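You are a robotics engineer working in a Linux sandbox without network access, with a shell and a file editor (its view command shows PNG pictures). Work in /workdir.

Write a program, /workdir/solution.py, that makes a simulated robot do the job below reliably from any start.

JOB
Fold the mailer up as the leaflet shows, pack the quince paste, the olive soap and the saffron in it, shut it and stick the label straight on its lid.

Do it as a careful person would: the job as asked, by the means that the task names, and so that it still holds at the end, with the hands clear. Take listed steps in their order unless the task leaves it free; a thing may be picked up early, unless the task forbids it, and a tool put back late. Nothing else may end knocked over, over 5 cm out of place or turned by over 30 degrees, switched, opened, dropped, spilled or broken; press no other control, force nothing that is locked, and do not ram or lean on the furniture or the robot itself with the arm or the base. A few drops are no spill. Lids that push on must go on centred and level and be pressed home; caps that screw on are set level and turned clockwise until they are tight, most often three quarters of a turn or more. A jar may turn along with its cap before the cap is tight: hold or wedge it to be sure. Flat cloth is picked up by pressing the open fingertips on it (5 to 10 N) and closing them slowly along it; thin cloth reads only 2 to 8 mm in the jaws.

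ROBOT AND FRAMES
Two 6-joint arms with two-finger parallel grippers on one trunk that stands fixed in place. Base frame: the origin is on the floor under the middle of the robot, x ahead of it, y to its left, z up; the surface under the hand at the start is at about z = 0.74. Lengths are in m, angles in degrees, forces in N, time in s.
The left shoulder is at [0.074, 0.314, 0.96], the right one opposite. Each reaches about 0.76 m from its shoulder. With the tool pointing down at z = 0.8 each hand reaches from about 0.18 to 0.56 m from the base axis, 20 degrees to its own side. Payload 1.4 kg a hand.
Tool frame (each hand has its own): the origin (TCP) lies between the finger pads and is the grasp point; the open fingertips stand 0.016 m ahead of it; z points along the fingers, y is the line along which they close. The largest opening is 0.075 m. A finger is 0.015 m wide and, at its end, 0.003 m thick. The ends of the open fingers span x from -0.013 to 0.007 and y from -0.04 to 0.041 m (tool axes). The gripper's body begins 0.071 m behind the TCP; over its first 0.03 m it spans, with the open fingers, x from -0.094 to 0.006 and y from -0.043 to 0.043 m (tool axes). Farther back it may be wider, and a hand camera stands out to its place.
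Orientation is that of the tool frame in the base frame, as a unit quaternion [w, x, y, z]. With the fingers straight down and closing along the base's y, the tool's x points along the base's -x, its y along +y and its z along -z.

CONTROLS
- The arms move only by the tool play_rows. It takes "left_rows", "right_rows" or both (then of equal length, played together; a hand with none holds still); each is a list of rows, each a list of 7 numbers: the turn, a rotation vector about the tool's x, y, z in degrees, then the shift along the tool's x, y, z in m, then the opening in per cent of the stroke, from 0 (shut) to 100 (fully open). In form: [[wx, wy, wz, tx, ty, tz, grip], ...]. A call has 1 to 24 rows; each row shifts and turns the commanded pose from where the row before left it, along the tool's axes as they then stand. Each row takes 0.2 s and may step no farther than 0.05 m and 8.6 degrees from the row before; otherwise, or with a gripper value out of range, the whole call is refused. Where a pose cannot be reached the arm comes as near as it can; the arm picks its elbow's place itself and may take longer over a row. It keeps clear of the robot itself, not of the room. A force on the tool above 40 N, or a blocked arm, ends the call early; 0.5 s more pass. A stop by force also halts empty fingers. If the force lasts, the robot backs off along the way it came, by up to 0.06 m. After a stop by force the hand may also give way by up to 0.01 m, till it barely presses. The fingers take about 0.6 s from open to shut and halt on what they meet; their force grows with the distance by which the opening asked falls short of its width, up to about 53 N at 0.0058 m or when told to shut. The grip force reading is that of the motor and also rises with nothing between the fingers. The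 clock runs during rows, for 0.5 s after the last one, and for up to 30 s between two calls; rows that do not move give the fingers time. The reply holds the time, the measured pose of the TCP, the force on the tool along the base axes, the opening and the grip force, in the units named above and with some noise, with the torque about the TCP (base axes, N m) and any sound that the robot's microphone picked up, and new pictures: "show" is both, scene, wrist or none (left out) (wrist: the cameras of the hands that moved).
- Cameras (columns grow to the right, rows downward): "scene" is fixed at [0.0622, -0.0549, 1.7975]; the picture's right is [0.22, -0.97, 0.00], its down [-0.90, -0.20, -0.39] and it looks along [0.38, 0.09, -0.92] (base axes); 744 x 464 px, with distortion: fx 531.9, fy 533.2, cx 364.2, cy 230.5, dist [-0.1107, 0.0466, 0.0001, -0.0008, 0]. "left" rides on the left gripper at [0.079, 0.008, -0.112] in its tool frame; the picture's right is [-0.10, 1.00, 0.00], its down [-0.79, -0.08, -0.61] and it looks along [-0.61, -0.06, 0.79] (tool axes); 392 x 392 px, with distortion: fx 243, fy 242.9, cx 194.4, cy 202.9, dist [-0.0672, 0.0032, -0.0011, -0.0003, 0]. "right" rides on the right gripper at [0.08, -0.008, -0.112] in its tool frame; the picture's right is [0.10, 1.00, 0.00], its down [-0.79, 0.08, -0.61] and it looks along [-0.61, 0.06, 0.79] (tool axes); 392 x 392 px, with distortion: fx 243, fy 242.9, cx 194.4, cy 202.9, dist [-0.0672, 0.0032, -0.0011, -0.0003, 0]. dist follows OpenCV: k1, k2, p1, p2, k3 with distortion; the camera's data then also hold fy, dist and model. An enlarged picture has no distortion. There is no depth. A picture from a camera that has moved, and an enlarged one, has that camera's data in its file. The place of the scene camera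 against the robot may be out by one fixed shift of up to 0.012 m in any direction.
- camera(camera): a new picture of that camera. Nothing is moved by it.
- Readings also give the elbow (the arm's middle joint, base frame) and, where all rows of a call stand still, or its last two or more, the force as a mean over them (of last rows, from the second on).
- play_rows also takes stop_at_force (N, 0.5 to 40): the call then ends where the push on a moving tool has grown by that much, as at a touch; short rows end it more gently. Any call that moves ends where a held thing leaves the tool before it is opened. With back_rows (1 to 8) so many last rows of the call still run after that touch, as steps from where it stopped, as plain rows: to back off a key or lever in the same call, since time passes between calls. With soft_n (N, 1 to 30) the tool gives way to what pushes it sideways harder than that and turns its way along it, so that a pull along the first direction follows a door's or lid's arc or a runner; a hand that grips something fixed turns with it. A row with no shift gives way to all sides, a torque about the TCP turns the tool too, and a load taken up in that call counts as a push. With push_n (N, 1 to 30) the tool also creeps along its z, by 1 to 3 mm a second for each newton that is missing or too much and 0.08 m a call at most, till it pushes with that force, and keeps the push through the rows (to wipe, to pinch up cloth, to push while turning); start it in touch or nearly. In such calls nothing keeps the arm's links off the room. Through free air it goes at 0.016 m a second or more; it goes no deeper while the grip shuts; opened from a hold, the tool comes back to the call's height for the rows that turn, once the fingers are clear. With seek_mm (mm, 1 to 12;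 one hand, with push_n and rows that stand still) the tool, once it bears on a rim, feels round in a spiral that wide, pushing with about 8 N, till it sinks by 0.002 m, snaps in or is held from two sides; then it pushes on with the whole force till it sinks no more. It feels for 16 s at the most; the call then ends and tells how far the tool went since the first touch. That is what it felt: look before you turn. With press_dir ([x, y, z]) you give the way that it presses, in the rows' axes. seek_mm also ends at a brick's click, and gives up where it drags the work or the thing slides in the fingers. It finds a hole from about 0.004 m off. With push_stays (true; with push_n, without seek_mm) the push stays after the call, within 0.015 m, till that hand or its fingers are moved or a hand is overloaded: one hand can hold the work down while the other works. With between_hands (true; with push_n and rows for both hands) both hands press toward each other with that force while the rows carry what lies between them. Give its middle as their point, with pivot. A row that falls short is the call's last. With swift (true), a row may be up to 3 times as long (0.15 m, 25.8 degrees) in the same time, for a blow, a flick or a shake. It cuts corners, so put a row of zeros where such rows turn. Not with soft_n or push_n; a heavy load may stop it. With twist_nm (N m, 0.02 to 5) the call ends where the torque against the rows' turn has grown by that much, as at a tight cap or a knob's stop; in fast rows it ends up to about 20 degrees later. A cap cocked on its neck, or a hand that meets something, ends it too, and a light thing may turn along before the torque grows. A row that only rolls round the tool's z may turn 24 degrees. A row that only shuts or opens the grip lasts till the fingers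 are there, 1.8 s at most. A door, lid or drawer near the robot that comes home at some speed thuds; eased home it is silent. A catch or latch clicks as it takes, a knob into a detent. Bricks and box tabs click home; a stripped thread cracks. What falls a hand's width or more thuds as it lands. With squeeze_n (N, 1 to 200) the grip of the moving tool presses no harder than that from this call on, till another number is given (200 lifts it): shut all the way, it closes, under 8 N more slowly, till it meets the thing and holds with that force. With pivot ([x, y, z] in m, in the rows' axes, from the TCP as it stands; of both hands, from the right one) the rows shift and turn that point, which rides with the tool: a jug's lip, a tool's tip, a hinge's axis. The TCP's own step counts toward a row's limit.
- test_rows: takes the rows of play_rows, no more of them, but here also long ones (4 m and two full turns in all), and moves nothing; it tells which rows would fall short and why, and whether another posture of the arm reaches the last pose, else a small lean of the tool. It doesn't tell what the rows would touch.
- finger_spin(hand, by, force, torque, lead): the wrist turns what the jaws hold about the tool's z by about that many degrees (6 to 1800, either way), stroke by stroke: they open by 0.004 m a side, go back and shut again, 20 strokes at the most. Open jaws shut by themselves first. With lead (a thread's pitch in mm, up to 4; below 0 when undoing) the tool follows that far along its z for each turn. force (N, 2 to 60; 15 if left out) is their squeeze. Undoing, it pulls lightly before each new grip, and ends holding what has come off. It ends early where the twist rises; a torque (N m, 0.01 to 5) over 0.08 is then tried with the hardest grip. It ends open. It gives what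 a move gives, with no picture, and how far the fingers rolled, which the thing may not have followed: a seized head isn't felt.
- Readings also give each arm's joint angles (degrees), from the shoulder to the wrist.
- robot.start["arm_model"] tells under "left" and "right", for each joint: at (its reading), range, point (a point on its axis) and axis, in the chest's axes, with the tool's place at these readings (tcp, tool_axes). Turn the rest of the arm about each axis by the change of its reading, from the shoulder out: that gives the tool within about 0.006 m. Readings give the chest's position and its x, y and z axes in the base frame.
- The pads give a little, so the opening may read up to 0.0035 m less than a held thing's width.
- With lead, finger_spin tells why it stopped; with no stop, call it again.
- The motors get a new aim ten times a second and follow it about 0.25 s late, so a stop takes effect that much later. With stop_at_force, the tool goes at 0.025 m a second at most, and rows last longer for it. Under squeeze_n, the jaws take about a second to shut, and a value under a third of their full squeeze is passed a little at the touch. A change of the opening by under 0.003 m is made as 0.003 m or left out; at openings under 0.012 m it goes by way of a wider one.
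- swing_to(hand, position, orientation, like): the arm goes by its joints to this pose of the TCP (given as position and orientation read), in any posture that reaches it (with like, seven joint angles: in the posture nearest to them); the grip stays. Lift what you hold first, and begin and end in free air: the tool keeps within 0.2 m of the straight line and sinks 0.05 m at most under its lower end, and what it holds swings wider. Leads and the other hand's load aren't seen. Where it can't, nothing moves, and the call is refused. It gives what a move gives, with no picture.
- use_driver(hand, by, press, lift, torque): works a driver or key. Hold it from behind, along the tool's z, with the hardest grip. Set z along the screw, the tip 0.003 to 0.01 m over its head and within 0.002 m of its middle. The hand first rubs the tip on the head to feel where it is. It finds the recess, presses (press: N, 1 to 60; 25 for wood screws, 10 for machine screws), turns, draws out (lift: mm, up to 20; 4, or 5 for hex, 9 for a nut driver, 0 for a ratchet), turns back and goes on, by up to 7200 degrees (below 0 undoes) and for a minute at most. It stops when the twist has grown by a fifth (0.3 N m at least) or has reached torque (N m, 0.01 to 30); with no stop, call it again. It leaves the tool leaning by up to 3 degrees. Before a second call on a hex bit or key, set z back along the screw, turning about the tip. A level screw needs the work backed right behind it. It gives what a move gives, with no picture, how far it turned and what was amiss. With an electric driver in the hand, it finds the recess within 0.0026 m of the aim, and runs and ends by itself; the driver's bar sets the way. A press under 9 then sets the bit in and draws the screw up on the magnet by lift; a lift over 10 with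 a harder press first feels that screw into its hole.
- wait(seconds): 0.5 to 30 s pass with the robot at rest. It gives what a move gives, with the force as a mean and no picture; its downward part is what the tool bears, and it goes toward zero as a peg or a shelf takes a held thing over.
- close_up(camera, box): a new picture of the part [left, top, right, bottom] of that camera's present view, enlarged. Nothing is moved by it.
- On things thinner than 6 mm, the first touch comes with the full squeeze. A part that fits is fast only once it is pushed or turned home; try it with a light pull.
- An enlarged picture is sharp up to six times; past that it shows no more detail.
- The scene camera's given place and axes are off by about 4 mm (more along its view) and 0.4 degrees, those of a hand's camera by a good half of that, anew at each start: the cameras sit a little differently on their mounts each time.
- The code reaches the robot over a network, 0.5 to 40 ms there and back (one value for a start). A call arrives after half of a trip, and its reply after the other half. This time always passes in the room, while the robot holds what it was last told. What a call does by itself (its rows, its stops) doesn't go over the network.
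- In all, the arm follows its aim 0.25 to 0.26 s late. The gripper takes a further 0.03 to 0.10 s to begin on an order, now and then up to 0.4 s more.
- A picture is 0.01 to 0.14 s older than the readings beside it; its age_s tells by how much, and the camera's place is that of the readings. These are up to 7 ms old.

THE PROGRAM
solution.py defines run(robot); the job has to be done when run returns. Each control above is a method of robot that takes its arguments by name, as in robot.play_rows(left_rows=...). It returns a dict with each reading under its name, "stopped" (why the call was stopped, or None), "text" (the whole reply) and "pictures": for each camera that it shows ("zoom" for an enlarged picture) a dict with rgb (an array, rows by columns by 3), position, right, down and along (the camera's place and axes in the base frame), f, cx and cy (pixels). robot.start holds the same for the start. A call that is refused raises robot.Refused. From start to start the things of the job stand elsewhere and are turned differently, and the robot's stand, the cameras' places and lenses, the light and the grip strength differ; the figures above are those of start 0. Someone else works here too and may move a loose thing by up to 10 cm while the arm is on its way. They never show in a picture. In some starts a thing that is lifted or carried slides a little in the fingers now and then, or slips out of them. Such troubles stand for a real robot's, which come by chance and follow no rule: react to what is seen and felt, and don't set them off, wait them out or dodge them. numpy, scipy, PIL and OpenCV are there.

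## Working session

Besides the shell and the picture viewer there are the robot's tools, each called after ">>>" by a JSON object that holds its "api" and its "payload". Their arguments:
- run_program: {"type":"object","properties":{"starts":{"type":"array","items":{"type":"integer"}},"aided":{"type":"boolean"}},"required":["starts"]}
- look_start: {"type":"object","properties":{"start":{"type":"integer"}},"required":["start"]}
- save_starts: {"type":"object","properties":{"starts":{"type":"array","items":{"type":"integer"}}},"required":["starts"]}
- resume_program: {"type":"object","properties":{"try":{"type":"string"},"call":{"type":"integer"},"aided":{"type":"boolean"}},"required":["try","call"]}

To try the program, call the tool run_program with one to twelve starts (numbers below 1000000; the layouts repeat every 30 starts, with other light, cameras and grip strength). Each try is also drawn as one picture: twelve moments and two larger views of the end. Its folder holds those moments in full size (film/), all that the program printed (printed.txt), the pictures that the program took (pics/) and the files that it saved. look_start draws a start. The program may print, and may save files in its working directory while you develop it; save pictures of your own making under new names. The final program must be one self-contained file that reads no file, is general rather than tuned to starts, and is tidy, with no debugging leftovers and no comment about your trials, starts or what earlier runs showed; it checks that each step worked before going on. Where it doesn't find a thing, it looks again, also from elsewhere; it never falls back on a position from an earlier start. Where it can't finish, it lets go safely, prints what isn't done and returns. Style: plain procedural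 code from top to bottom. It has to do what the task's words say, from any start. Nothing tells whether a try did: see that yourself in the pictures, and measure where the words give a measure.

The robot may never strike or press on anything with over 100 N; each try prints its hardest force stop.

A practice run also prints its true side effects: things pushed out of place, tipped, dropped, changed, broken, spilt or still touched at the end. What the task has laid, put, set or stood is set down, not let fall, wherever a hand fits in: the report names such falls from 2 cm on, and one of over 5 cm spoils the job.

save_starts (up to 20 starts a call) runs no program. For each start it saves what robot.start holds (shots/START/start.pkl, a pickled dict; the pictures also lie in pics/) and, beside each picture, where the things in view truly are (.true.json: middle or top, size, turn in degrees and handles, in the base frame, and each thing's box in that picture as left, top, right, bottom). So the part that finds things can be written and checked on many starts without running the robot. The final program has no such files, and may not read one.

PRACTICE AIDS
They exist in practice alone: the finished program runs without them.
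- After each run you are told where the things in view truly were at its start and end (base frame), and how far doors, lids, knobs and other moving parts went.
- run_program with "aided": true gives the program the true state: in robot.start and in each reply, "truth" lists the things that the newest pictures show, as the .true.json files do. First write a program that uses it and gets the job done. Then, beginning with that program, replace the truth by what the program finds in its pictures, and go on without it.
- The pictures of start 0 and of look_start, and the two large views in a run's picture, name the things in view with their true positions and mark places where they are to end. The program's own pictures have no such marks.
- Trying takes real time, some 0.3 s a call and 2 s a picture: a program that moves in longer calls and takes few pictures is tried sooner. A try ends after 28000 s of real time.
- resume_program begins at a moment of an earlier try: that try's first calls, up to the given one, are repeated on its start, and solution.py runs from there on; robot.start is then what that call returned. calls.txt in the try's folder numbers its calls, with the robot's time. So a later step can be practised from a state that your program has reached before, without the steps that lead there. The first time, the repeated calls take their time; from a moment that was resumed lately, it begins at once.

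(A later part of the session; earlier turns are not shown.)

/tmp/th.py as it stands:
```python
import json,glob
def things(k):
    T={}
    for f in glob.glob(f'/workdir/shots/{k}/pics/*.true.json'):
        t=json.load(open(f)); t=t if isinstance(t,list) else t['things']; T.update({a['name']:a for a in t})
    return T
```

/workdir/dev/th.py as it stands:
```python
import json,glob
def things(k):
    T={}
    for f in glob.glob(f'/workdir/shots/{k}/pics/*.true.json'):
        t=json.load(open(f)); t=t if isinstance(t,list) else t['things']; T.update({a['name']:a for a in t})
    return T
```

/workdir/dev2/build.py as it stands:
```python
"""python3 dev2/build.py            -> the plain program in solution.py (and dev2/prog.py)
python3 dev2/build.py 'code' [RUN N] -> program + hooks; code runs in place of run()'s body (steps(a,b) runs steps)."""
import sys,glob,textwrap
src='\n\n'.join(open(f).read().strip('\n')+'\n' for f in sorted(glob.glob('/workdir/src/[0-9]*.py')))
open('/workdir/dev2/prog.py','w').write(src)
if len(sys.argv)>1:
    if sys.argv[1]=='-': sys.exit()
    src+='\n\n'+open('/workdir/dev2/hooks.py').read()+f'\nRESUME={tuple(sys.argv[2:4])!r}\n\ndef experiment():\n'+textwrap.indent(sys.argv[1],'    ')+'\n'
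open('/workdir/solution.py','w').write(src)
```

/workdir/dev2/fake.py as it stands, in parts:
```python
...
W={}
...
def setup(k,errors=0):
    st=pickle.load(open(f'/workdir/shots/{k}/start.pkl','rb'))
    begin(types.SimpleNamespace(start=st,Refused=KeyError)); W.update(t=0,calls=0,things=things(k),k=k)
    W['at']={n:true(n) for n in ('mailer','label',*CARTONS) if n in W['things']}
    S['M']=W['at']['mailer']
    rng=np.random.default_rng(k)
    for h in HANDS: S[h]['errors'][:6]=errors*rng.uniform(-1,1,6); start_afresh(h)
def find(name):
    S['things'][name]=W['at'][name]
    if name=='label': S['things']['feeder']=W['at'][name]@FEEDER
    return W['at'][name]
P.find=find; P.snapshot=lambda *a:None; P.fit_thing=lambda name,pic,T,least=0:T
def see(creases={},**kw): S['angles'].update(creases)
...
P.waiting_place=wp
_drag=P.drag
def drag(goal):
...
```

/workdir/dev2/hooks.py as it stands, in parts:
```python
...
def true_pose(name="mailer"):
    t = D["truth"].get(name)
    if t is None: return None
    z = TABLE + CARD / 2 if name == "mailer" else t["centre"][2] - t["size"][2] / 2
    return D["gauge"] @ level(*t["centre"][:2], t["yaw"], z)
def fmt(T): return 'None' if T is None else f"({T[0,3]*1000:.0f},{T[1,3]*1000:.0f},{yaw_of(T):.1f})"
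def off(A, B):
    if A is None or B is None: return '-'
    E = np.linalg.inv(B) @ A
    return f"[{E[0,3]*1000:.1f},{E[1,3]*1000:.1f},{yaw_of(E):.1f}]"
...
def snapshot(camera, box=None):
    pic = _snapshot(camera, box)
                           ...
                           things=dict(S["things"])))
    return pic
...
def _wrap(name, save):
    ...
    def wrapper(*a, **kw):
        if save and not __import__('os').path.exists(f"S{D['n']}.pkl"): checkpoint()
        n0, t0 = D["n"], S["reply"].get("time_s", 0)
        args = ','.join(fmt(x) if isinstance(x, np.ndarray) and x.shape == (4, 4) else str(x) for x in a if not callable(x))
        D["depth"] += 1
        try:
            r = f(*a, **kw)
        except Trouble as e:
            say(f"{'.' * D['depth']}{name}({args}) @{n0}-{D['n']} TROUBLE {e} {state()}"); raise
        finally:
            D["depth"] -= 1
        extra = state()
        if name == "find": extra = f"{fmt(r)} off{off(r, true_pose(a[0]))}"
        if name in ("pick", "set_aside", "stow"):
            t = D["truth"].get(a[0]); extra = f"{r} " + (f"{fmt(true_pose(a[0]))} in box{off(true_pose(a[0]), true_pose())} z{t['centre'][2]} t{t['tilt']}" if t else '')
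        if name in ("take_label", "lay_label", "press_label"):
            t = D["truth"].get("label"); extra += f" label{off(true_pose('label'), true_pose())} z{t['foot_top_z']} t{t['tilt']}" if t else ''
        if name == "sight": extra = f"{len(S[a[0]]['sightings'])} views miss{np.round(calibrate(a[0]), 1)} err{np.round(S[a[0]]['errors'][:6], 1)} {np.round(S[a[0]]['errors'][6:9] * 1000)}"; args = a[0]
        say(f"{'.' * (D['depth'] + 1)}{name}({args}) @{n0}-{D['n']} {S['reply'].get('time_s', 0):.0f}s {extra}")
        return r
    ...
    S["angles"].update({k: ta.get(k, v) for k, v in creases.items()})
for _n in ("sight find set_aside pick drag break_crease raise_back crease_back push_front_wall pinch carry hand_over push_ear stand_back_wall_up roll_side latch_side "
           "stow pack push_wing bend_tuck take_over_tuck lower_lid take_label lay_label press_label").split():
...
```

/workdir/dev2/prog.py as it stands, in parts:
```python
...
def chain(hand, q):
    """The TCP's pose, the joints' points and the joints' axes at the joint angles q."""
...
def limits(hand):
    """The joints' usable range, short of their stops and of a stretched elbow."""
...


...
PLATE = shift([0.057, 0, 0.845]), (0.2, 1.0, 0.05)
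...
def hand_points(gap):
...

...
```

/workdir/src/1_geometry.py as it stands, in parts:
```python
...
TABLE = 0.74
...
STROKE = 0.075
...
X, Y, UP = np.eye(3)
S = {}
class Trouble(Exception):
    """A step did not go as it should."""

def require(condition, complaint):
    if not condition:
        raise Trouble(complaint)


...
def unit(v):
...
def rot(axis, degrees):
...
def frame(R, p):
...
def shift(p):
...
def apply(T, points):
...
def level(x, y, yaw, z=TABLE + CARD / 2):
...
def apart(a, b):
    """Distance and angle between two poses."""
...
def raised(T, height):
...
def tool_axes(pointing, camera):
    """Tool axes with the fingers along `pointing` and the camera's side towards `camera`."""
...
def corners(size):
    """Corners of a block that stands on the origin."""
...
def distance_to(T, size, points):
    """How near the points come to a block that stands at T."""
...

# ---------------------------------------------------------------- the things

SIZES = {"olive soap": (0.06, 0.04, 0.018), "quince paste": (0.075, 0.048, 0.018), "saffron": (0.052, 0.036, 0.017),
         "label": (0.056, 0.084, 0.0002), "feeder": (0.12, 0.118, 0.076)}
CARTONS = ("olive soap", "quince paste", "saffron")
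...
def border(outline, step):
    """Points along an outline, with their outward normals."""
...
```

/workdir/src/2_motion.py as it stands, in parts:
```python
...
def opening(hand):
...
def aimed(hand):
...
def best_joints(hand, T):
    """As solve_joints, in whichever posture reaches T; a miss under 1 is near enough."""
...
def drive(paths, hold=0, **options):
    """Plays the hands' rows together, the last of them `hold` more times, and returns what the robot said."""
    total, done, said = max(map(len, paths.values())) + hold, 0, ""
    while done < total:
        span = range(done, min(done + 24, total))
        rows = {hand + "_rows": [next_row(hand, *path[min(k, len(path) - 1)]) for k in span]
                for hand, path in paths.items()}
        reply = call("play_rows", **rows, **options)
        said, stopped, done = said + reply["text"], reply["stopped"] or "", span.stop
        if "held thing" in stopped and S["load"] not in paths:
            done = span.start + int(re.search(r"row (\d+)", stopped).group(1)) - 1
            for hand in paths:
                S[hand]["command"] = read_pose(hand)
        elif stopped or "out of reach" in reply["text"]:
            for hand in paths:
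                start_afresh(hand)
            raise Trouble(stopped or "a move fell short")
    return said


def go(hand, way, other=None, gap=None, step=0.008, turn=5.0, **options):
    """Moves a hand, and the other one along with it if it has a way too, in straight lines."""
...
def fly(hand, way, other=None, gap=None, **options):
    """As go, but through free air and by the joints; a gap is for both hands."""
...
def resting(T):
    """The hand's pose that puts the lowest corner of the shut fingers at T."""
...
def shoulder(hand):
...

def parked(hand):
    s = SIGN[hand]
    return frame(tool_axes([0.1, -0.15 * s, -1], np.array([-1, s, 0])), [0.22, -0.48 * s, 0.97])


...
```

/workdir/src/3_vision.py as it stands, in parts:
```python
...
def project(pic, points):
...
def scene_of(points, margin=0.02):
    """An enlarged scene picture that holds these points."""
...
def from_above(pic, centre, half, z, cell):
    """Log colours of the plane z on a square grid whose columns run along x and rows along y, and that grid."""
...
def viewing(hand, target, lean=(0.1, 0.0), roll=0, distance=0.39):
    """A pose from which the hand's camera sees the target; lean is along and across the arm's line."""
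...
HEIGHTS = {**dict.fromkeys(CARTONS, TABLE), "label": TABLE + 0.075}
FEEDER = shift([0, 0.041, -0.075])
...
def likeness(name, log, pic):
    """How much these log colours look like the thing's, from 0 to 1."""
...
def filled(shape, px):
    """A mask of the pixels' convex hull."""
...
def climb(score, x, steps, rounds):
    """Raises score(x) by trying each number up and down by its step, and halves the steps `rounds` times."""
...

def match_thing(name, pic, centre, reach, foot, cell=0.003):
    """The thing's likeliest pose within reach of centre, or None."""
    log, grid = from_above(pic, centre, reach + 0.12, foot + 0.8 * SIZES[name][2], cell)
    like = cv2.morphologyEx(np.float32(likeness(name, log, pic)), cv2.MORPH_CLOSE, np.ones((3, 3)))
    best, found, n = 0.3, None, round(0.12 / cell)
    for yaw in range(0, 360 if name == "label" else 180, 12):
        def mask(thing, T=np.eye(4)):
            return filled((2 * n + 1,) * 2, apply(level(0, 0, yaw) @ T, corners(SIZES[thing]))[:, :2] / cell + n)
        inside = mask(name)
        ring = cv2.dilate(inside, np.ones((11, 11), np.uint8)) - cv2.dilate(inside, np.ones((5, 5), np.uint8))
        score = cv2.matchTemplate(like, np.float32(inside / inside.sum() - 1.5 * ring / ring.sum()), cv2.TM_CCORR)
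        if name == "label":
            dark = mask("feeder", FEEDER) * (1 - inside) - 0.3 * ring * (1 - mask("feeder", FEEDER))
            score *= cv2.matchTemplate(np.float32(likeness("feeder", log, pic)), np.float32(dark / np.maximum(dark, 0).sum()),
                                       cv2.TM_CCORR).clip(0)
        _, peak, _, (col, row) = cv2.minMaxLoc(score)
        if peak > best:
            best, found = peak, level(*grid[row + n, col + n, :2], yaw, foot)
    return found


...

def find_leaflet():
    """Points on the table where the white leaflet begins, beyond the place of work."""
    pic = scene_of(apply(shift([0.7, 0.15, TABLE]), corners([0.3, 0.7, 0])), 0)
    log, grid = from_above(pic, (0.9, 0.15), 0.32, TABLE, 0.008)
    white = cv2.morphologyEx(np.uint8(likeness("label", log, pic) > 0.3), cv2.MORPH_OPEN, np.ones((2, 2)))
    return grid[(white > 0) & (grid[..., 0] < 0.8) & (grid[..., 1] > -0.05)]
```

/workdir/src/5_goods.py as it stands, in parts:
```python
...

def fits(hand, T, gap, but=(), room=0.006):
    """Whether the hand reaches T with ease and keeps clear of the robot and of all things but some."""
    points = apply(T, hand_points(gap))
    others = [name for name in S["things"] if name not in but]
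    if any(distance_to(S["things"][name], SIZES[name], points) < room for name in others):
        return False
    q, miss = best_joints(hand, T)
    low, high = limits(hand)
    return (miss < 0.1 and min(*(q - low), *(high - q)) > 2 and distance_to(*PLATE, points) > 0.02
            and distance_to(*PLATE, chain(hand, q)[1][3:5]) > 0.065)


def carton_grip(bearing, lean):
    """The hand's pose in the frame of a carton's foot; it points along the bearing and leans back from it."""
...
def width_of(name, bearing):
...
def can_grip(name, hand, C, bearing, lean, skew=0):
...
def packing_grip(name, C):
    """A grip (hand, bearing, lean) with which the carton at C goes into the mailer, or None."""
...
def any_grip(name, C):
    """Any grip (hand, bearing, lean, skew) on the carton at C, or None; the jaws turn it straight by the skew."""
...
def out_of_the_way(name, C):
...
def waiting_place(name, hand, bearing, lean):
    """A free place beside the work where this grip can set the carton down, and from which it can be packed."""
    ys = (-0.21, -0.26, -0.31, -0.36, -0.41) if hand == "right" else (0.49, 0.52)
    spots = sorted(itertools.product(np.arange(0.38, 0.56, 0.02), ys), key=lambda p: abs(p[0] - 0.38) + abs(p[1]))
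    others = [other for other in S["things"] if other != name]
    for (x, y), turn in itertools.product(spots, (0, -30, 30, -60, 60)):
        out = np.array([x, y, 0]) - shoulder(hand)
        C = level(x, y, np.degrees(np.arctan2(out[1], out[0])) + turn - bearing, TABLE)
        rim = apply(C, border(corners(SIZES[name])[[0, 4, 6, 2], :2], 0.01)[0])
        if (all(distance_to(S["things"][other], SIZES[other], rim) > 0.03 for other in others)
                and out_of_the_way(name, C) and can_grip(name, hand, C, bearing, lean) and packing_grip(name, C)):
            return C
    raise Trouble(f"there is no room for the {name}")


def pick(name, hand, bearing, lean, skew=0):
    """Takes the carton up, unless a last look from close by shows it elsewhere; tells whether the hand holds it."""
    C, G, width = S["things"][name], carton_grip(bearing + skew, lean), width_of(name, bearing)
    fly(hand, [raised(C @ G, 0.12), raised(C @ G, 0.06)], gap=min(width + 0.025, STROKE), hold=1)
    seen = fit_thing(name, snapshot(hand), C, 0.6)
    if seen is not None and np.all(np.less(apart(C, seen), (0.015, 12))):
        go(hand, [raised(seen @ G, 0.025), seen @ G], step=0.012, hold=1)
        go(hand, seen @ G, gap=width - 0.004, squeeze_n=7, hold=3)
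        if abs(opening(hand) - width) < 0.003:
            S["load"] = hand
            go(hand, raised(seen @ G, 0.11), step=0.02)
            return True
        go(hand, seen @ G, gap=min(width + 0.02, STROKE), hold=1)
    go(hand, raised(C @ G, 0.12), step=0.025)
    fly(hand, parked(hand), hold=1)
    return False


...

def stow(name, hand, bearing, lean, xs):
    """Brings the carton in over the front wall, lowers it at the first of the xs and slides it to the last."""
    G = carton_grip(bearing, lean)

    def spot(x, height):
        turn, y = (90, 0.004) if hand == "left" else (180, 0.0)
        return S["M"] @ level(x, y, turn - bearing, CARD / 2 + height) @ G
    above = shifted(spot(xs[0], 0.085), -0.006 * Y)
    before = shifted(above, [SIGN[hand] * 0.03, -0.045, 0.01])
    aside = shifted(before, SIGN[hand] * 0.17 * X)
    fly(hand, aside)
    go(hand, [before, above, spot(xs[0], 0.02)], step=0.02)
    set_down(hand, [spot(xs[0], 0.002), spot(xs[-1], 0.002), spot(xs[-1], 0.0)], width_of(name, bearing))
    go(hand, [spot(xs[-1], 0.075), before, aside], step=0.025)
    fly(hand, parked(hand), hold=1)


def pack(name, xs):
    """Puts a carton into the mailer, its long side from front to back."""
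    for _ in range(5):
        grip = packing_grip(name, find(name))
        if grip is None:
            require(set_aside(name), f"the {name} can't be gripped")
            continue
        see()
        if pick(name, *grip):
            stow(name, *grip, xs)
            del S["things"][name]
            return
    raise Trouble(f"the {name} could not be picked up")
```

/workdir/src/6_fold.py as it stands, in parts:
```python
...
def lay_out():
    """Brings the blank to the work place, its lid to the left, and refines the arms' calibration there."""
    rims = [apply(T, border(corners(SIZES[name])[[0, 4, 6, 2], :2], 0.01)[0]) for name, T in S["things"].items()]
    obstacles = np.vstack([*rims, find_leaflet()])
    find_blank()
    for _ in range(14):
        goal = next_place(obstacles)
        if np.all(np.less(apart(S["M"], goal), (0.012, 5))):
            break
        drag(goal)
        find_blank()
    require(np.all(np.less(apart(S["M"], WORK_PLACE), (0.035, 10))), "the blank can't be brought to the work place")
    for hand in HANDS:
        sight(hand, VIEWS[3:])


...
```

View /workdir/runs/075_start2/film.png

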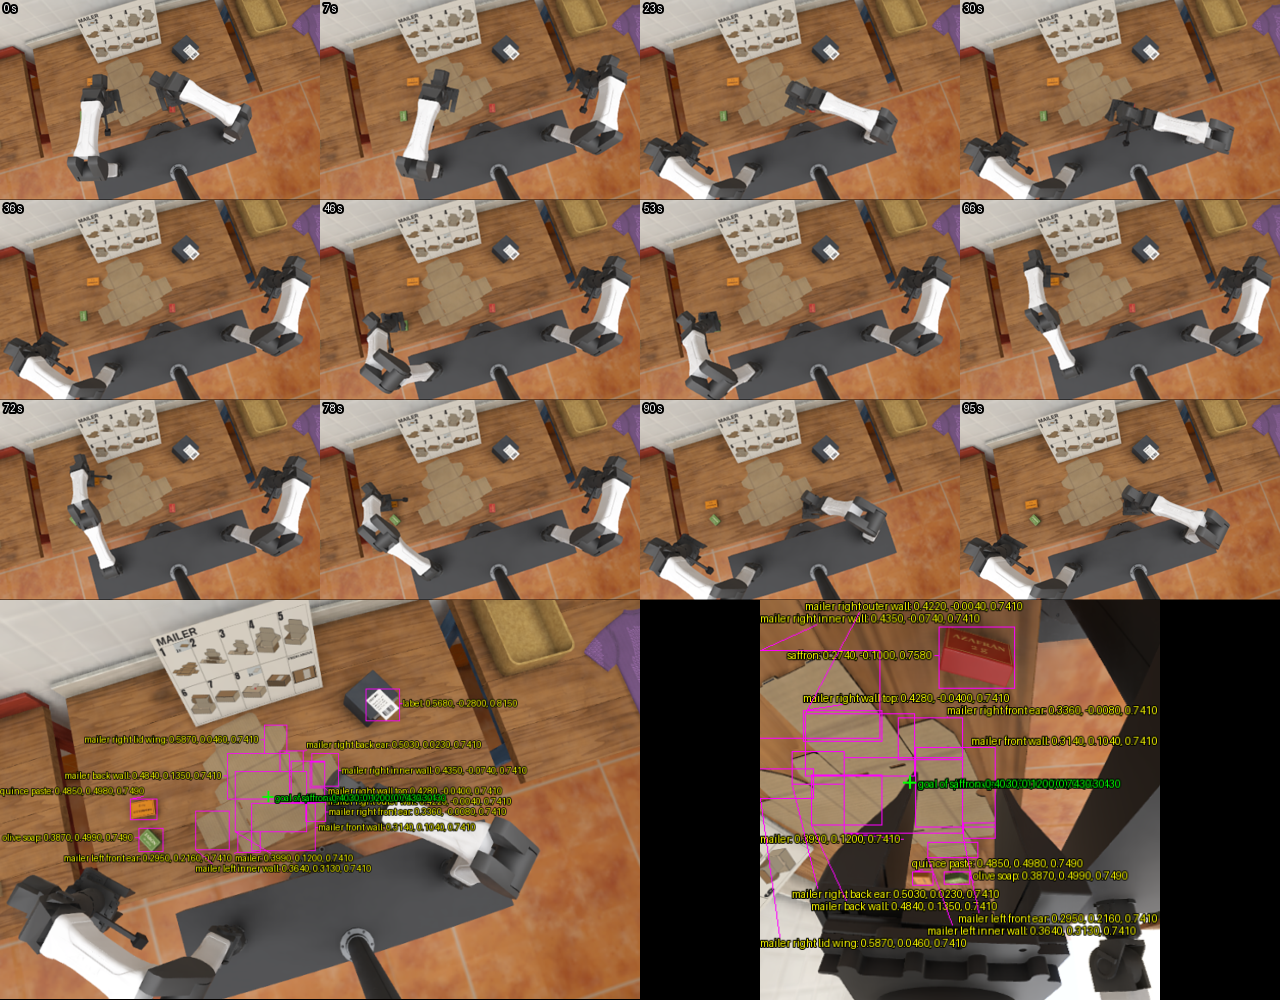

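```bash
cd /workdir; python3 - <<'E'
import re
p='src/3_vision.py'; s=open(p).read()
a=s.index('def match_thing('); b=s.index('def find_leaflet')
s=s[:a]+'''def stances(name):
    """The thing's length, width and height as it lies flat and, for a carton, as it stands on a side or an end."""
    a, b, c = SIZES[name]
    return [(a, b, c), (a, c, b), (b, c, a)] if name in CARTONS else [(a, b, c)]


def match_thing(name, pic, centre, reach, cell=0.003):
    """The thing's likeliest pose within reach of centre, or None."""
    log, grid = from_above(pic, centre, reach + 0.12, HEIGHTS[name] + 0.8 * SIZES[name][2], cell)
    like = cv2.morphologyEx(np.float32(likeness(name, log, pic)), cv2.MORPH_CLOSE, np.ones((3, 3)))
    best, found, n = 0.25, None, round(0.12 / cell)
    for yaw in range(0, 360 if name == "label" else 180, 12):
        def mask(thing, T=np.eye(4)):
            return filled((2 * n + 1,) * 2, apply(level(0, 0, yaw) @ T, corners(SIZES[thing]))[:, :2] / cell + n)
        inside = mask(name)
        ring = cv2.dilate(inside, np.ones((11, 11), np.uint8)) - cv2.dilate(inside, np.ones((5, 5), np.uint8))
        score = cv2.matchTemplate(like, np.float32(inside / inside.sum() - 1.5 * ring / ring.sum()), cv2.TM_CCORR)
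        if name == "label":
            dark = mask("feeder", FEEDER) * (1 - inside) - 0.3 * ring * (1 - mask("feeder", FEEDER))
            dark = np.float32(dark / np.maximum(dark, 0).sum())
            score *= cv2.matchTemplate(np.float32(likeness("feeder", log, pic)), dark, cv2.TM_CCORR).clip(0)
        _, peak, _, (col, row) = cv2.minMaxLoc(score)
        if peak > best:
            best, found = peak, level(*grid[row + n, col + n, :2], yaw, HEIGHTS[name])
    return found


def fit_thing(name, pic, T, least=0.75):
    """The thing's pose and stance refined on its colour, or None if less than that share of it shows."""
    width = int(np.ptp(project(pic, apply(T, corners(SIZES[name]))), axis=0).max() / 10) | 1
    like = cv2.morphologyEx(np.float32(likeness(name, pic["log"], pic)), cv2.MORPH_CLOSE, np.ones((width, width)))

    def pixels(x, size):
        return project(pic, apply(T @ level(*x, 0), corners(size)))

    def cover(x, size):
        mask = filled(like.shape, pixels(x, size))
        return (cv2.mean(like, mask)[0] - 0.45) * cv2.countNonZero(mask) * (1 if size == SIZES[name] else 0.92)
    fits = [(*climb(lambda x: cover(x, size), (0, 0, turn), (0.004, 0.004, 5), 5), size) for size in stances(name)
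            for turn in ((0,) if size == SIZES[name] else (0, 90))]
    x, _, size = max(fits, key=lambda fit: fit[1])
    px = pixels(x, size)
    whole = np.all((px > -2) & (px < np.add(like.shape[::-1], 2)))
    return (T @ level(*x, 0), size) if whole and cv2.mean(like, filled(like.shape, px))[0] > least else None


def look_with(hand, name, centre, reach):
    """The thing's pose and stance as the hand's camera shows them, or None."""
    T = viewing(hand, np.r_[centre, TABLE])
    if best_joints(hand, T)[1] > 1:
        return None
    fly(hand, T, gap=STROKE, hold=1)
    pic = snapshot(hand)
    fly(hand, parked(hand), hold=1)
    T = match_thing(name, pic, centre, reach)
    return None if T is None else fit_thing(name, pic, T)


def find(name):
    """Finds a carton or the label with the scene camera, or else with the hands' cameras."""
    centre, reach = (0.47, 0.08), 0.56
    T = match_thing(name, scene_of(apply(shift([*centre, TABLE]), corners([2 * reach, 2 * reach, 0.08])), 0), centre, reach)
    seen = None if T is None else fit_thing(name, scene_of(apply(T, corners(SIZES[name])), 0.04), T)
    if seen and seen[1] != SIZES[name]:
        seen = look_with(nearer_hand(T), name, T[:2, 3], 0.05) or seen
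    stations = [("left", (0.4, 0.44)), ("right", (0.45, -0.25)), ("left", (0.58, 0.32)), ("right", (0.55, -0.1))]
    for hand, centre in stations[::1 if name in CARTONS[:2] else -1]:
        seen = seen or look_with(hand, name, centre, 0.28)
    require(seen, f"the {name} is not to be seen")
    S["things"][name] = seen
    if name == "label":
        S["things"]["feeder"] = seen[0] @ FEEDER, SIZES["feeder"]
    return seen[0]


'''+s[b:]
open(p,'w').write(s)

p='src/2_motion.py'; s=open(p).read()
s=s.replace('''def parked(hand):''','''def nearer_hand(T):
    return "left" if T[1, 3] > 0.05 else "right"


def parked(hand):''')
s=s.replace('''        if "held thing" in stopped and S["load"] not in paths:
''','''        if "held thing" in stopped and S["load"] not in paths:
''')
s=s.replace('''            raise Trouble(stopped or "a move fell short")''','''            raise (Slip if "held thing" in stopped else Trouble)(stopped or "a move fell short")''')
open(p,'w').write(s)

p='src/1_geometry.py'; s=open(p).read()
s=s.replace('''def require(''','''class Slip(Trouble):
    """What a hand carried has left it."""


def require(''')
s=s.replace('''

# ---------------------------------------------------------------- the things
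''','''

def rim(T, size):
    """Points round the foot of a block that stands at T."""
    return apply(T, border(corners(size)[[0, 4, 6, 2], :2], 0.01)[0])


# ---------------------------------------------------------------- the things
''')
open(p,'w').write(s)

p='src/6_fold.py'; s=open(p).read()
s=s.replace('''    rims = [apply(T, border(corners(SIZES[name])[[0, 4, 6, 2], :2], 0.01)[0]) for name, T in S["things"].items()]
    obstacles = np.vstack([*rims, find_leaflet()])
''','''    obstacles = np.vstack([find_leaflet(), *(rim(*thing) for thing in S["things"].values())])
''')
open(p,'w').write(s)

p='src/5_goods.py'; s=open(p).read()
s=s.replace('''    others = [name for name in S["things"] if name not in but]
    if any(distance_to(S["things"][name], SIZES[name], points) < room for name in others):
        return False
''','''    if room_at(points, but) < room:
        return False
''')
s=s.replace('''def fits(hand''','''def room_at(points, but):
    """How near these points come to any of the things but some."""
    return min((distance_to(*thing, points) for name, thing in S["things"].items() if name not in but), default=1.0)


def fits(hand''')
s=s.replace('''    others = [other for other in S["things"] if other != name]
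''','')
s=s.replace('''        rim = apply(C, border(corners(SIZES[name])[[0, 4, 6, 2], :2], 0.01)[0])
        if (all(distance_to(S["things"][other], SIZES[other], rim) > 0.03 for other in others)
                and out_of_the_way(name, C) and can_grip(name, hand, C, bearing, lean) and packing_grip(name, C)):
''','''        if (room_at(rim(C, SIZES[name]), [name]) > 0.03 and out_of_the_way(name, C)
                and can_grip(name, hand, C, bearing, lean) and packing_grip(name, C)):
''')
a=s.index('def pick(')
s=s[:a]+'''def shove(name):
    """Tips a standing carton over, or slides a flat one to where it can be gripped; tells whether there is room to."""
    C, size = S["things"][name]
    flat, hand = size == SIZES[name], nearer_hand(C)
    for distance, bearing, lean, roll in itertools.product((0.05, 0.09) if flat else (0.6 * size[2],),
                                                           (90, 270, 0, 180) if flat else (90, 270), (0, 0.4, 0.8), (0, 90, -90)):
        u, out = C[:3, :3] @ rot(UP, bearing) @ X, unit(C[:3, 3] - TABLE * UP - shoulder(hand))
        goal = shift((distance if flat else size[2]) * u) @ C
        R = tool_axes(lean * out - UP, rot(UP, roll) @ -out)
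        touch = resting(frame(R, C[:3, 3] - (size[bearing // 90 % 2] / 2 + 0.006) * u + max(size[2] - 0.012, 0.006) * UP))
        start, end = shift(-0.014 * u) @ touch, shift(distance * u) @ touch
        way = [shift(0.04 * out + 0.08 * UP) @ start, raised(start, 0.025), start, end, raised(end, 0.07)]
        if (room_at(rim(goal, SIZES[name]), [name]) > 0.01 and goal[0, 3] > min(C[0, 3], 0.36) - 0.001
                and all(fits(hand, T, 0.0, [name]) for T in way) and (any_grip(name, goal) or not flat)):
            fly(hand, way[0], gap=0.0)
            go(hand, way[1:3], step=0.015)
            go(hand, end, step=0.005, hold=1)
            go(hand, way[-1], step=0.02)
            fly(hand, parked(hand), hold=1)
            return True
    return False


def pick(name, hand, bearing, lean, skew=0):
    """Takes the carton up, unless a last look from close by shows it elsewhere; tells whether the hand holds it."""
    C, G, width = S["things"][name][0], carton_grip(bearing + skew, lean), width_of(name, bearing)
    fly(hand, [raised(C @ G, 0.12), raised(C @ G, 0.06)], gap=min(width + 0.025, STROKE), hold=1)
    seen, size = fit_thing(name, snapshot(hand), C, 0.6) or (None, None)
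    if size == SIZES[name] and np.all(np.less(apart(C, seen), (0.015, 12))):
        go(hand, [raised(seen @ G, 0.025), seen @ G], step=0.012, hold=1)
        go(hand, seen @ G, gap=width - 0.004, squeeze_n=7, hold=3)
        if abs(opening(hand) - width) < 0.003:
            S["load"] = hand
            go(hand, raised(seen @ G, 0.11), step=0.02)
            return True
        go(hand, seen @ G, gap=min(width + 0.02, STROKE), hold=1)
    go(hand, raised(C @ G, 0.12), step=0.025)
    fly(hand, parked(hand), hold=1)
    return False


def set_down(hand, way, width):
    """Lowers the carton along the way and opens the jaws just wide enough to leave it."""
    go(hand, way, step=0.004, hold=1)
    S["load"] = None
    go(hand, aimed(hand), gap=width + 0.006, hold=1)


def after_slip(hand):
    S["load"] = None
    T = aimed(hand)
    go(hand, raised(T, max(TABLE + 0.11 - T[2, 3], 0)), step=0.025)
    fly(hand, parked(hand), hold=1)


def set_aside(name):
    """Moves a carton towards where it can wait and be packed from; tells whether a hand could get at it."""
    C, size = S["things"][name]
    grip = any_grip(name, C) if size == SIZES[name] else None
    if grip is None:
        return shove(name)
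    hand, bearing, lean, _ = grip
    T = waiting_place(name, hand, bearing, lean) @ carton_grip(bearing, lean)
    try:
        if pick(name, *grip):
            fly(hand, raised(T, 0.11))
            go(hand, raised(T, 0.015), step=0.02)
            set_down(hand, T, width_of(name, bearing))
            go(hand, raised(T, 0.1), step=0.025)
            fly(hand, parked(hand), hold=1)
    except Slip:
        after_slip(hand)
    return True


def clear_table():
    """Finds the cartons and the feeder, and moves those cartons that lie in the way of the folding."""
    find("label")
    for _ in range(12):
        astray = [name for name in CARTONS if not out_of_the_way(name, find(name)) or S["things"][name][1] != SIZES[name]]
        if not astray:
            return
        require(any(set_aside(name) for name in astray), f"no hand gets at the {astray[0]}")
    raise Trouble("the cartons stay in the way")


'''+s[s.index('def stow('):s.index('def pack(')]+'''def pack(name, xs):
    """Puts a carton into the mailer, its long side from front to back."""
    for _ in range(7):
        grip = packing_grip(name, find(name))
        if grip is None or S["things"][name][1] != SIZES[name]:
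            require(set_aside(name), f"no hand gets at the {name}")
            continue
        see()
        try:
            if pick(name, *grip):
                stow(name, *grip, xs)
                del S["things"][name]
                return
        except Slip:
            after_slip(grip[0])
    raise Trouble(f"the {name} could not be picked up")
'''
open(p,'w').write(s)
p='dev2/fake.py'; s=open(p).read()
s=s.replace("S['things'][name]=W['at'][name]","S['things'][name]=W['at'][name],SIZES[name]").replace("=W['at'][name]@FEEDER","=W['at'][name]@FEEDER,SIZES['feeder']").replace("least=0:T","least=0:(T,SIZES[name])")
s=s.replace("_drag=P.drag","""_sh=P.shove
def sh(name):
    r=_sh(name); W.setdefault('moves',[]).append(('shove',name,r)); W['at'][name]=shift([0.05,0,0])@W['at'][name]; return r
P.shove=sh
_drag=P.drag""")
open(p,'w').write(s)
p='dev2/hooks.py'; s=open(p).read()
s=s.replace('"sight find set_aside','"sight find shove set_aside').replace('("pick", "set_aside", "stow")','("pick", "shove", "stow")').replace('''extra = f"{fmt(r)} off{off(r, true_pose(a[0]))}"''','''extra = f"{fmt(r)} off{off(r, true_pose(a[0]))}" + ('' if S["things"][a[0]][1] == SIZES[a[0]] else ' STANDS')''')
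s=s.replace('"sight find shove set_aside','"sight find shove')
open(p,'w').write(s)
E
python3 dev2/build.py - ; python3 dev2/fake.py "[25,2,19]" 1 12 3.5 | cut -c1-400
```

```text
25  Trouble('no hand gets at the quince paste') ['clear_table:1001', 'require:34'] calls 11 views [3, 3] drags None [('olive soap', ('left', 0, 20), [0.38, 0.49]), ('shove', 'quince paste', False)] cpu 2
2  57 103 140 189 217 308 386 478 545 594 659 calls 284 views [3, 3, 3, 3] drags 3 [('olive soap', ('left', 180, 20), [0.38, 0.49]), ('quince paste', ('left', 0, 35), [0.48, 0.49]), ('saffron', ('right', 270, 20), [0.38, -0.21])] cpu 6
19  60 123 160 209 237 327 406 498 566 615 680 calls 289 views [3, 3, 3, 3] drags 4 [('olive soap', ('left', 0, 45), [0.38, 0.49]), ('quince paste', ('left', 180, 20), [0.48, 0.49]), ('saffron', ('right', 270, 55), [0.38, -0.21])] cpu 9
```

```bash
cd /workdir; cat > /tmp/t.py <<'E'
import sys; sys.path.insert(0,'/workdir/dev2')
from fake import *
setup(25); C=W['at']['quince paste']
for b in (0,180):
  for lean in (5,20,35,45):
    for skew in (-25,0,25):
      o=''
      for h,sx in ((0,0),(0.03,0.01),(0.06,0.05)):
        T=shift([sx,0,h])@C@carton_grip(b+skew,lean); q,m=best_joints('left',T); lo,hi=limits('left'); mar=np.minimum(q-lo,hi-q)
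        o+=f" | m{m:.1f} J{mar.argmin()}:{mar.min():.0f} pl{distance_to(*PLATE,apply(T,hand_points(0.07)))*1000:.0f} wr{distance_to(*PLATE,chain('left',q)[1][3:5])*1000:.0f}"
      print(b,lean,skew,o)
print(S['left']['range'])
E
python3 /tmp/t.py
```

```text
0 5 -25  | m0.2 J5:0 pl0 wr94 | m0.2 J5:0 pl0 wr117 | m0.3 J5:0 pl18 wr167
0 5 0  | m0.0 J2:12 pl0 wr106 | m0.0 J2:17 pl5 wr128 | m0.0 J5:22 pl45 wr178
0 5 25  | m0.0 J2:14 pl2 wr118 | m0.0 J2:19 pl12 wr139 | m0.0 J2:31 pl53 wr189
0 20 -25  | m1.3 J5:0 pl0 wr117 | m1.3 J5:0 pl0 wr138 | m1.2 J5:0 pl32 wr187
0 20 0  | m0.0 J5:5 pl0 wr109 | m0.0 J5:6 pl8 wr130 | m0.0 J5:9 pl49 wr181
0 20 25  | m0.0 J2:12 pl0 wr103 | m0.0 J2:16 pl4 wr127 | m0.0 J2:28 pl45 wr177
0 35 -25  | m2.3 J5:0 pl0 wr137 | m2.3 J5:0 pl3 wr155 | m2.2 J5:0 pl50 wr202
0 35 0  | m0.8 J5:0 pl0 wr111 | m0.7 J5:0 pl10 wr129 | m0.4 J5:0 pl54 wr176
0 35 25  | m0.0 J5:12 pl0 wr79 | m0.0 J5:14 pl0 wr102 | m0.0 J5:21 pl37 wr154
0 45 -25  | m3.0 J5:0 pl3 wr148 | m2.9 J5:0 pl13 wr164 | m2.8 J5:0 pl61 wr208
0 45 0  | m1.6 J5:0 pl2 wr112 | m1.5 J5:0 pl12 wr128 | m1.2 J5:0 pl55 wr173
0 45 25  | m0.1 J5:0 pl0 wr63 | m0.0 J5:0 pl0 wr79 | m0.0 J5:9 pl33 wr133
180 5 -25  | m0.0 J2:16 pl0 wr122 | m0.0 J2:20 pl0 wr144 | m0.0 J2:32 pl39 wr193
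180 5 0  | m0.0 J2:14 pl3 wr110 | m0.0 J2:19 pl13 wr133 | m0.0 J2:30 pl53 wr183
180 5 25  | m0.0 J2:12 pl0 wr98 | m0.0 J2:17 pl0 wr121 | m0.0 J5:20 pl29 wr172
180 20 -25  | m0.0 J2:7 pl0 wr103 | m0.0 J2:12 pl0 wr128 | m0.0 J2:24 pl24 wr177
180 20 0  | m0.0 J2:11 pl2 wr108 | m0.0 J2:16 pl10 wr131 | m0.0 J2:28 pl51 wr181
180 20 25  | m0.0 J5:7 pl0 wr114 | m0.0 J5:7 pl0 wr135 | m0.0 J5:7 pl38 wr184
180 35 -25  | m0.0 J2:2 pl0 wr76 | m0.0 J2:7 pl0 wr102 | m0.0 J2:18 pl7 wr152
180 35 0  | m0.0 J5:14 pl1 wr97 | m0.0 J5:15 pl8 wr117 | m0.0 J5:18 pl48 wr168
180 35 25  | m0.7 J5:0 pl0 wr123 | m0.7 J5:0 pl5 wr141 | m0.6 J5:0 pl52 wr189
180 45 -25  | m0.0 J2:3 pl0 wr52 | m0.0 J2:6 pl0 wr77 | m0.0 J2:16 pl4 wr130
180 45 0  | m0.1 J5:0 pl1 wr87 | m0.0 J5:1 pl7 wr103 | m0.0 J5:7 pl47 wr154
180 45 25  | m1.5 J5:0 pl1 wr128 | m1.5 J5:0 pl11 wr144 | m1.3 J5:0 pl59 wr190
[[-148.  -88.    2.  -88.    2. -118.]
 [ 173.  118.  175.   88.  178.  118.]]
```

```bash
cd /workdir; python3 - <<'E'
p='src/5_goods.py'; s=open(p).read()
s=s.replace("(0, 0.4, 0.8), (0, 90, -90)):","(0, 0.4, 0.8, -0.5),\n                                                           (0, 90, -90)):")
s=s.replace('''    return (miss < 0.1 and min(*(q - low), *(high - q)) > 2 and distance_to(*PLATE, points) > 0.02
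            and distance_to(*PLATE, chain(hand, q)[1][3:5]) > 0.065)''','''    return (miss < 0.1 and min(*(q - low), *(high - q)) > 2
            and distance_to(*PLATE, points - S[hand]["errors"][6:9]) > 0.02
            and distance_to(*PLATE, chain(hand, q)[1][3:5]) > 0.065)''')
open(p,'w').write(s)
E
python3 dev2/build.py -; cat > /tmp/t.py <<'E'
import sys; sys.path.insert(0,'/workdir/dev2')
from fake import *
setup(25); C=W['at']['quince paste']
for lean in (-0.3,-0.45,-0.6):
    for roll in (60,90,-90,-60):
      o=''
      for x,z in ((0.178,0.746),(0.178,0.77),(0.218,0.83),(0.24,0.746)):
        T=resting(frame(tool_axes([lean,0,-1],rot(UP,roll)@-X),[x,0.32,z])); q,m=best_joints('left',T); lo,hi=limits('left'); mar=np.minimum(q-lo,hi-q)
        o+=f" | m{m:.1f} J{mar.argmin()}:{mar.min():.0f} pl{distance_to(*PLATE,apply(T,hand_points(0.0)))*1000:.0f} wr{distance_to(*PLATE,chain('left',q)[1][3:5])*1000:.0f}"
      print(lean,roll,o)
E
python3 /tmp/t.py
```

```text
-0.3 60  | m0.0 J2:24 pl0 wr125 | m0.0 J2:25 pl3 wr129 | m0.0 J3:30 pl51 wr190 | m0.0 J2:38 pl43 wr187
-0.3 90  | m0.0 J2:20 pl25 wr108 | m0.0 J2:21 pl16 wr114 | m0.0 J3:29 pl57 wr179 | m0.0 J2:34 pl81 wr170
-0.3 -90  | m0.0 J2:18 pl25 wr109 | m0.0 J2:20 pl16 wr116 | m0.0 J3:28 pl57 wr179 | m0.0 J5:30 pl81 wr171
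-0.3 -60  | m0.0 J2:22 pl0 wr126 | m0.0 J2:23 pl3 wr130 | m0.0 J3:30 pl51 wr191 | m0.0 J2:37 pl43 wr188
-0.45 60  | m0.0 J2:30 pl1 wr144 | m0.0 J2:31 pl11 wr145 | m0.0 J3:24 pl51 wr201 | m0.0 J3:41 pl63 wr206
-0.45 90  | m0.0 J2:27 pl34 wr128 | m0.0 J2:28 pl26 wr131 | m0.0 J3:23 pl57 wr190 | m0.0 J5:37 pl91 wr190
-0.45 -90  | m0.0 J2:25 pl34 wr129 | m0.0 J2:26 pl26 wr132 | m0.0 J3:23 pl57 wr190 | m0.0 J5:29 pl91 wr191
-0.45 -60  | m0.0 J2:29 pl1 wr145 | m0.0 J2:30 pl11 wr146 | m0.0 J3:24 pl51 wr202 | m0.0 J3:42 pl63 wr207
-0.6 60  | m0.0 J2:36 pl19 wr159 | m0.0 J2:37 pl22 wr160 | m0.0 J3:19 pl52 wr210 | m0.0 J3:34 pl81 wr222
-0.6 90  | m0.0 J2:33 pl42 wr145 | m0.0 J2:34 pl35 wr146 | m0.0 J3:19 pl57 wr200 | m0.0 J3:35 pl100 wr208
-0.6 -90  | m0.0 J5:30 pl42 wr146 | m0.0 J5:30 pl35 wr147 | m0.0 J3:18 pl57 wr200 | m0.0 J5:29 pl100 wr208
-0.6 -60  | m0.0 J2:35 pl19 wr160 | m0.0 J2:35 pl22 wr160 | m0.0 J3:19 pl52 wr211 | m0.0 J3:35 pl81 wr222
```

```bash
cd /workdir; python3 dev2/fake.py "[25]" 1 12 3.5 | cut -c1-400;  python3 dev2/build.py 'steps(0,12,cheat=True)'
```

```text
25  58 90 127 177 204 293 372 464 532 580 645 calls 274 views [3, 3, 3, 3] drags 2 [('olive soap', ('left', 0, 20), [0.38, 0.49]), ('shove', 'quince paste', True), ('quince paste', ('left', 0, 20), [0.48, 0.49])] cpu 7
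```

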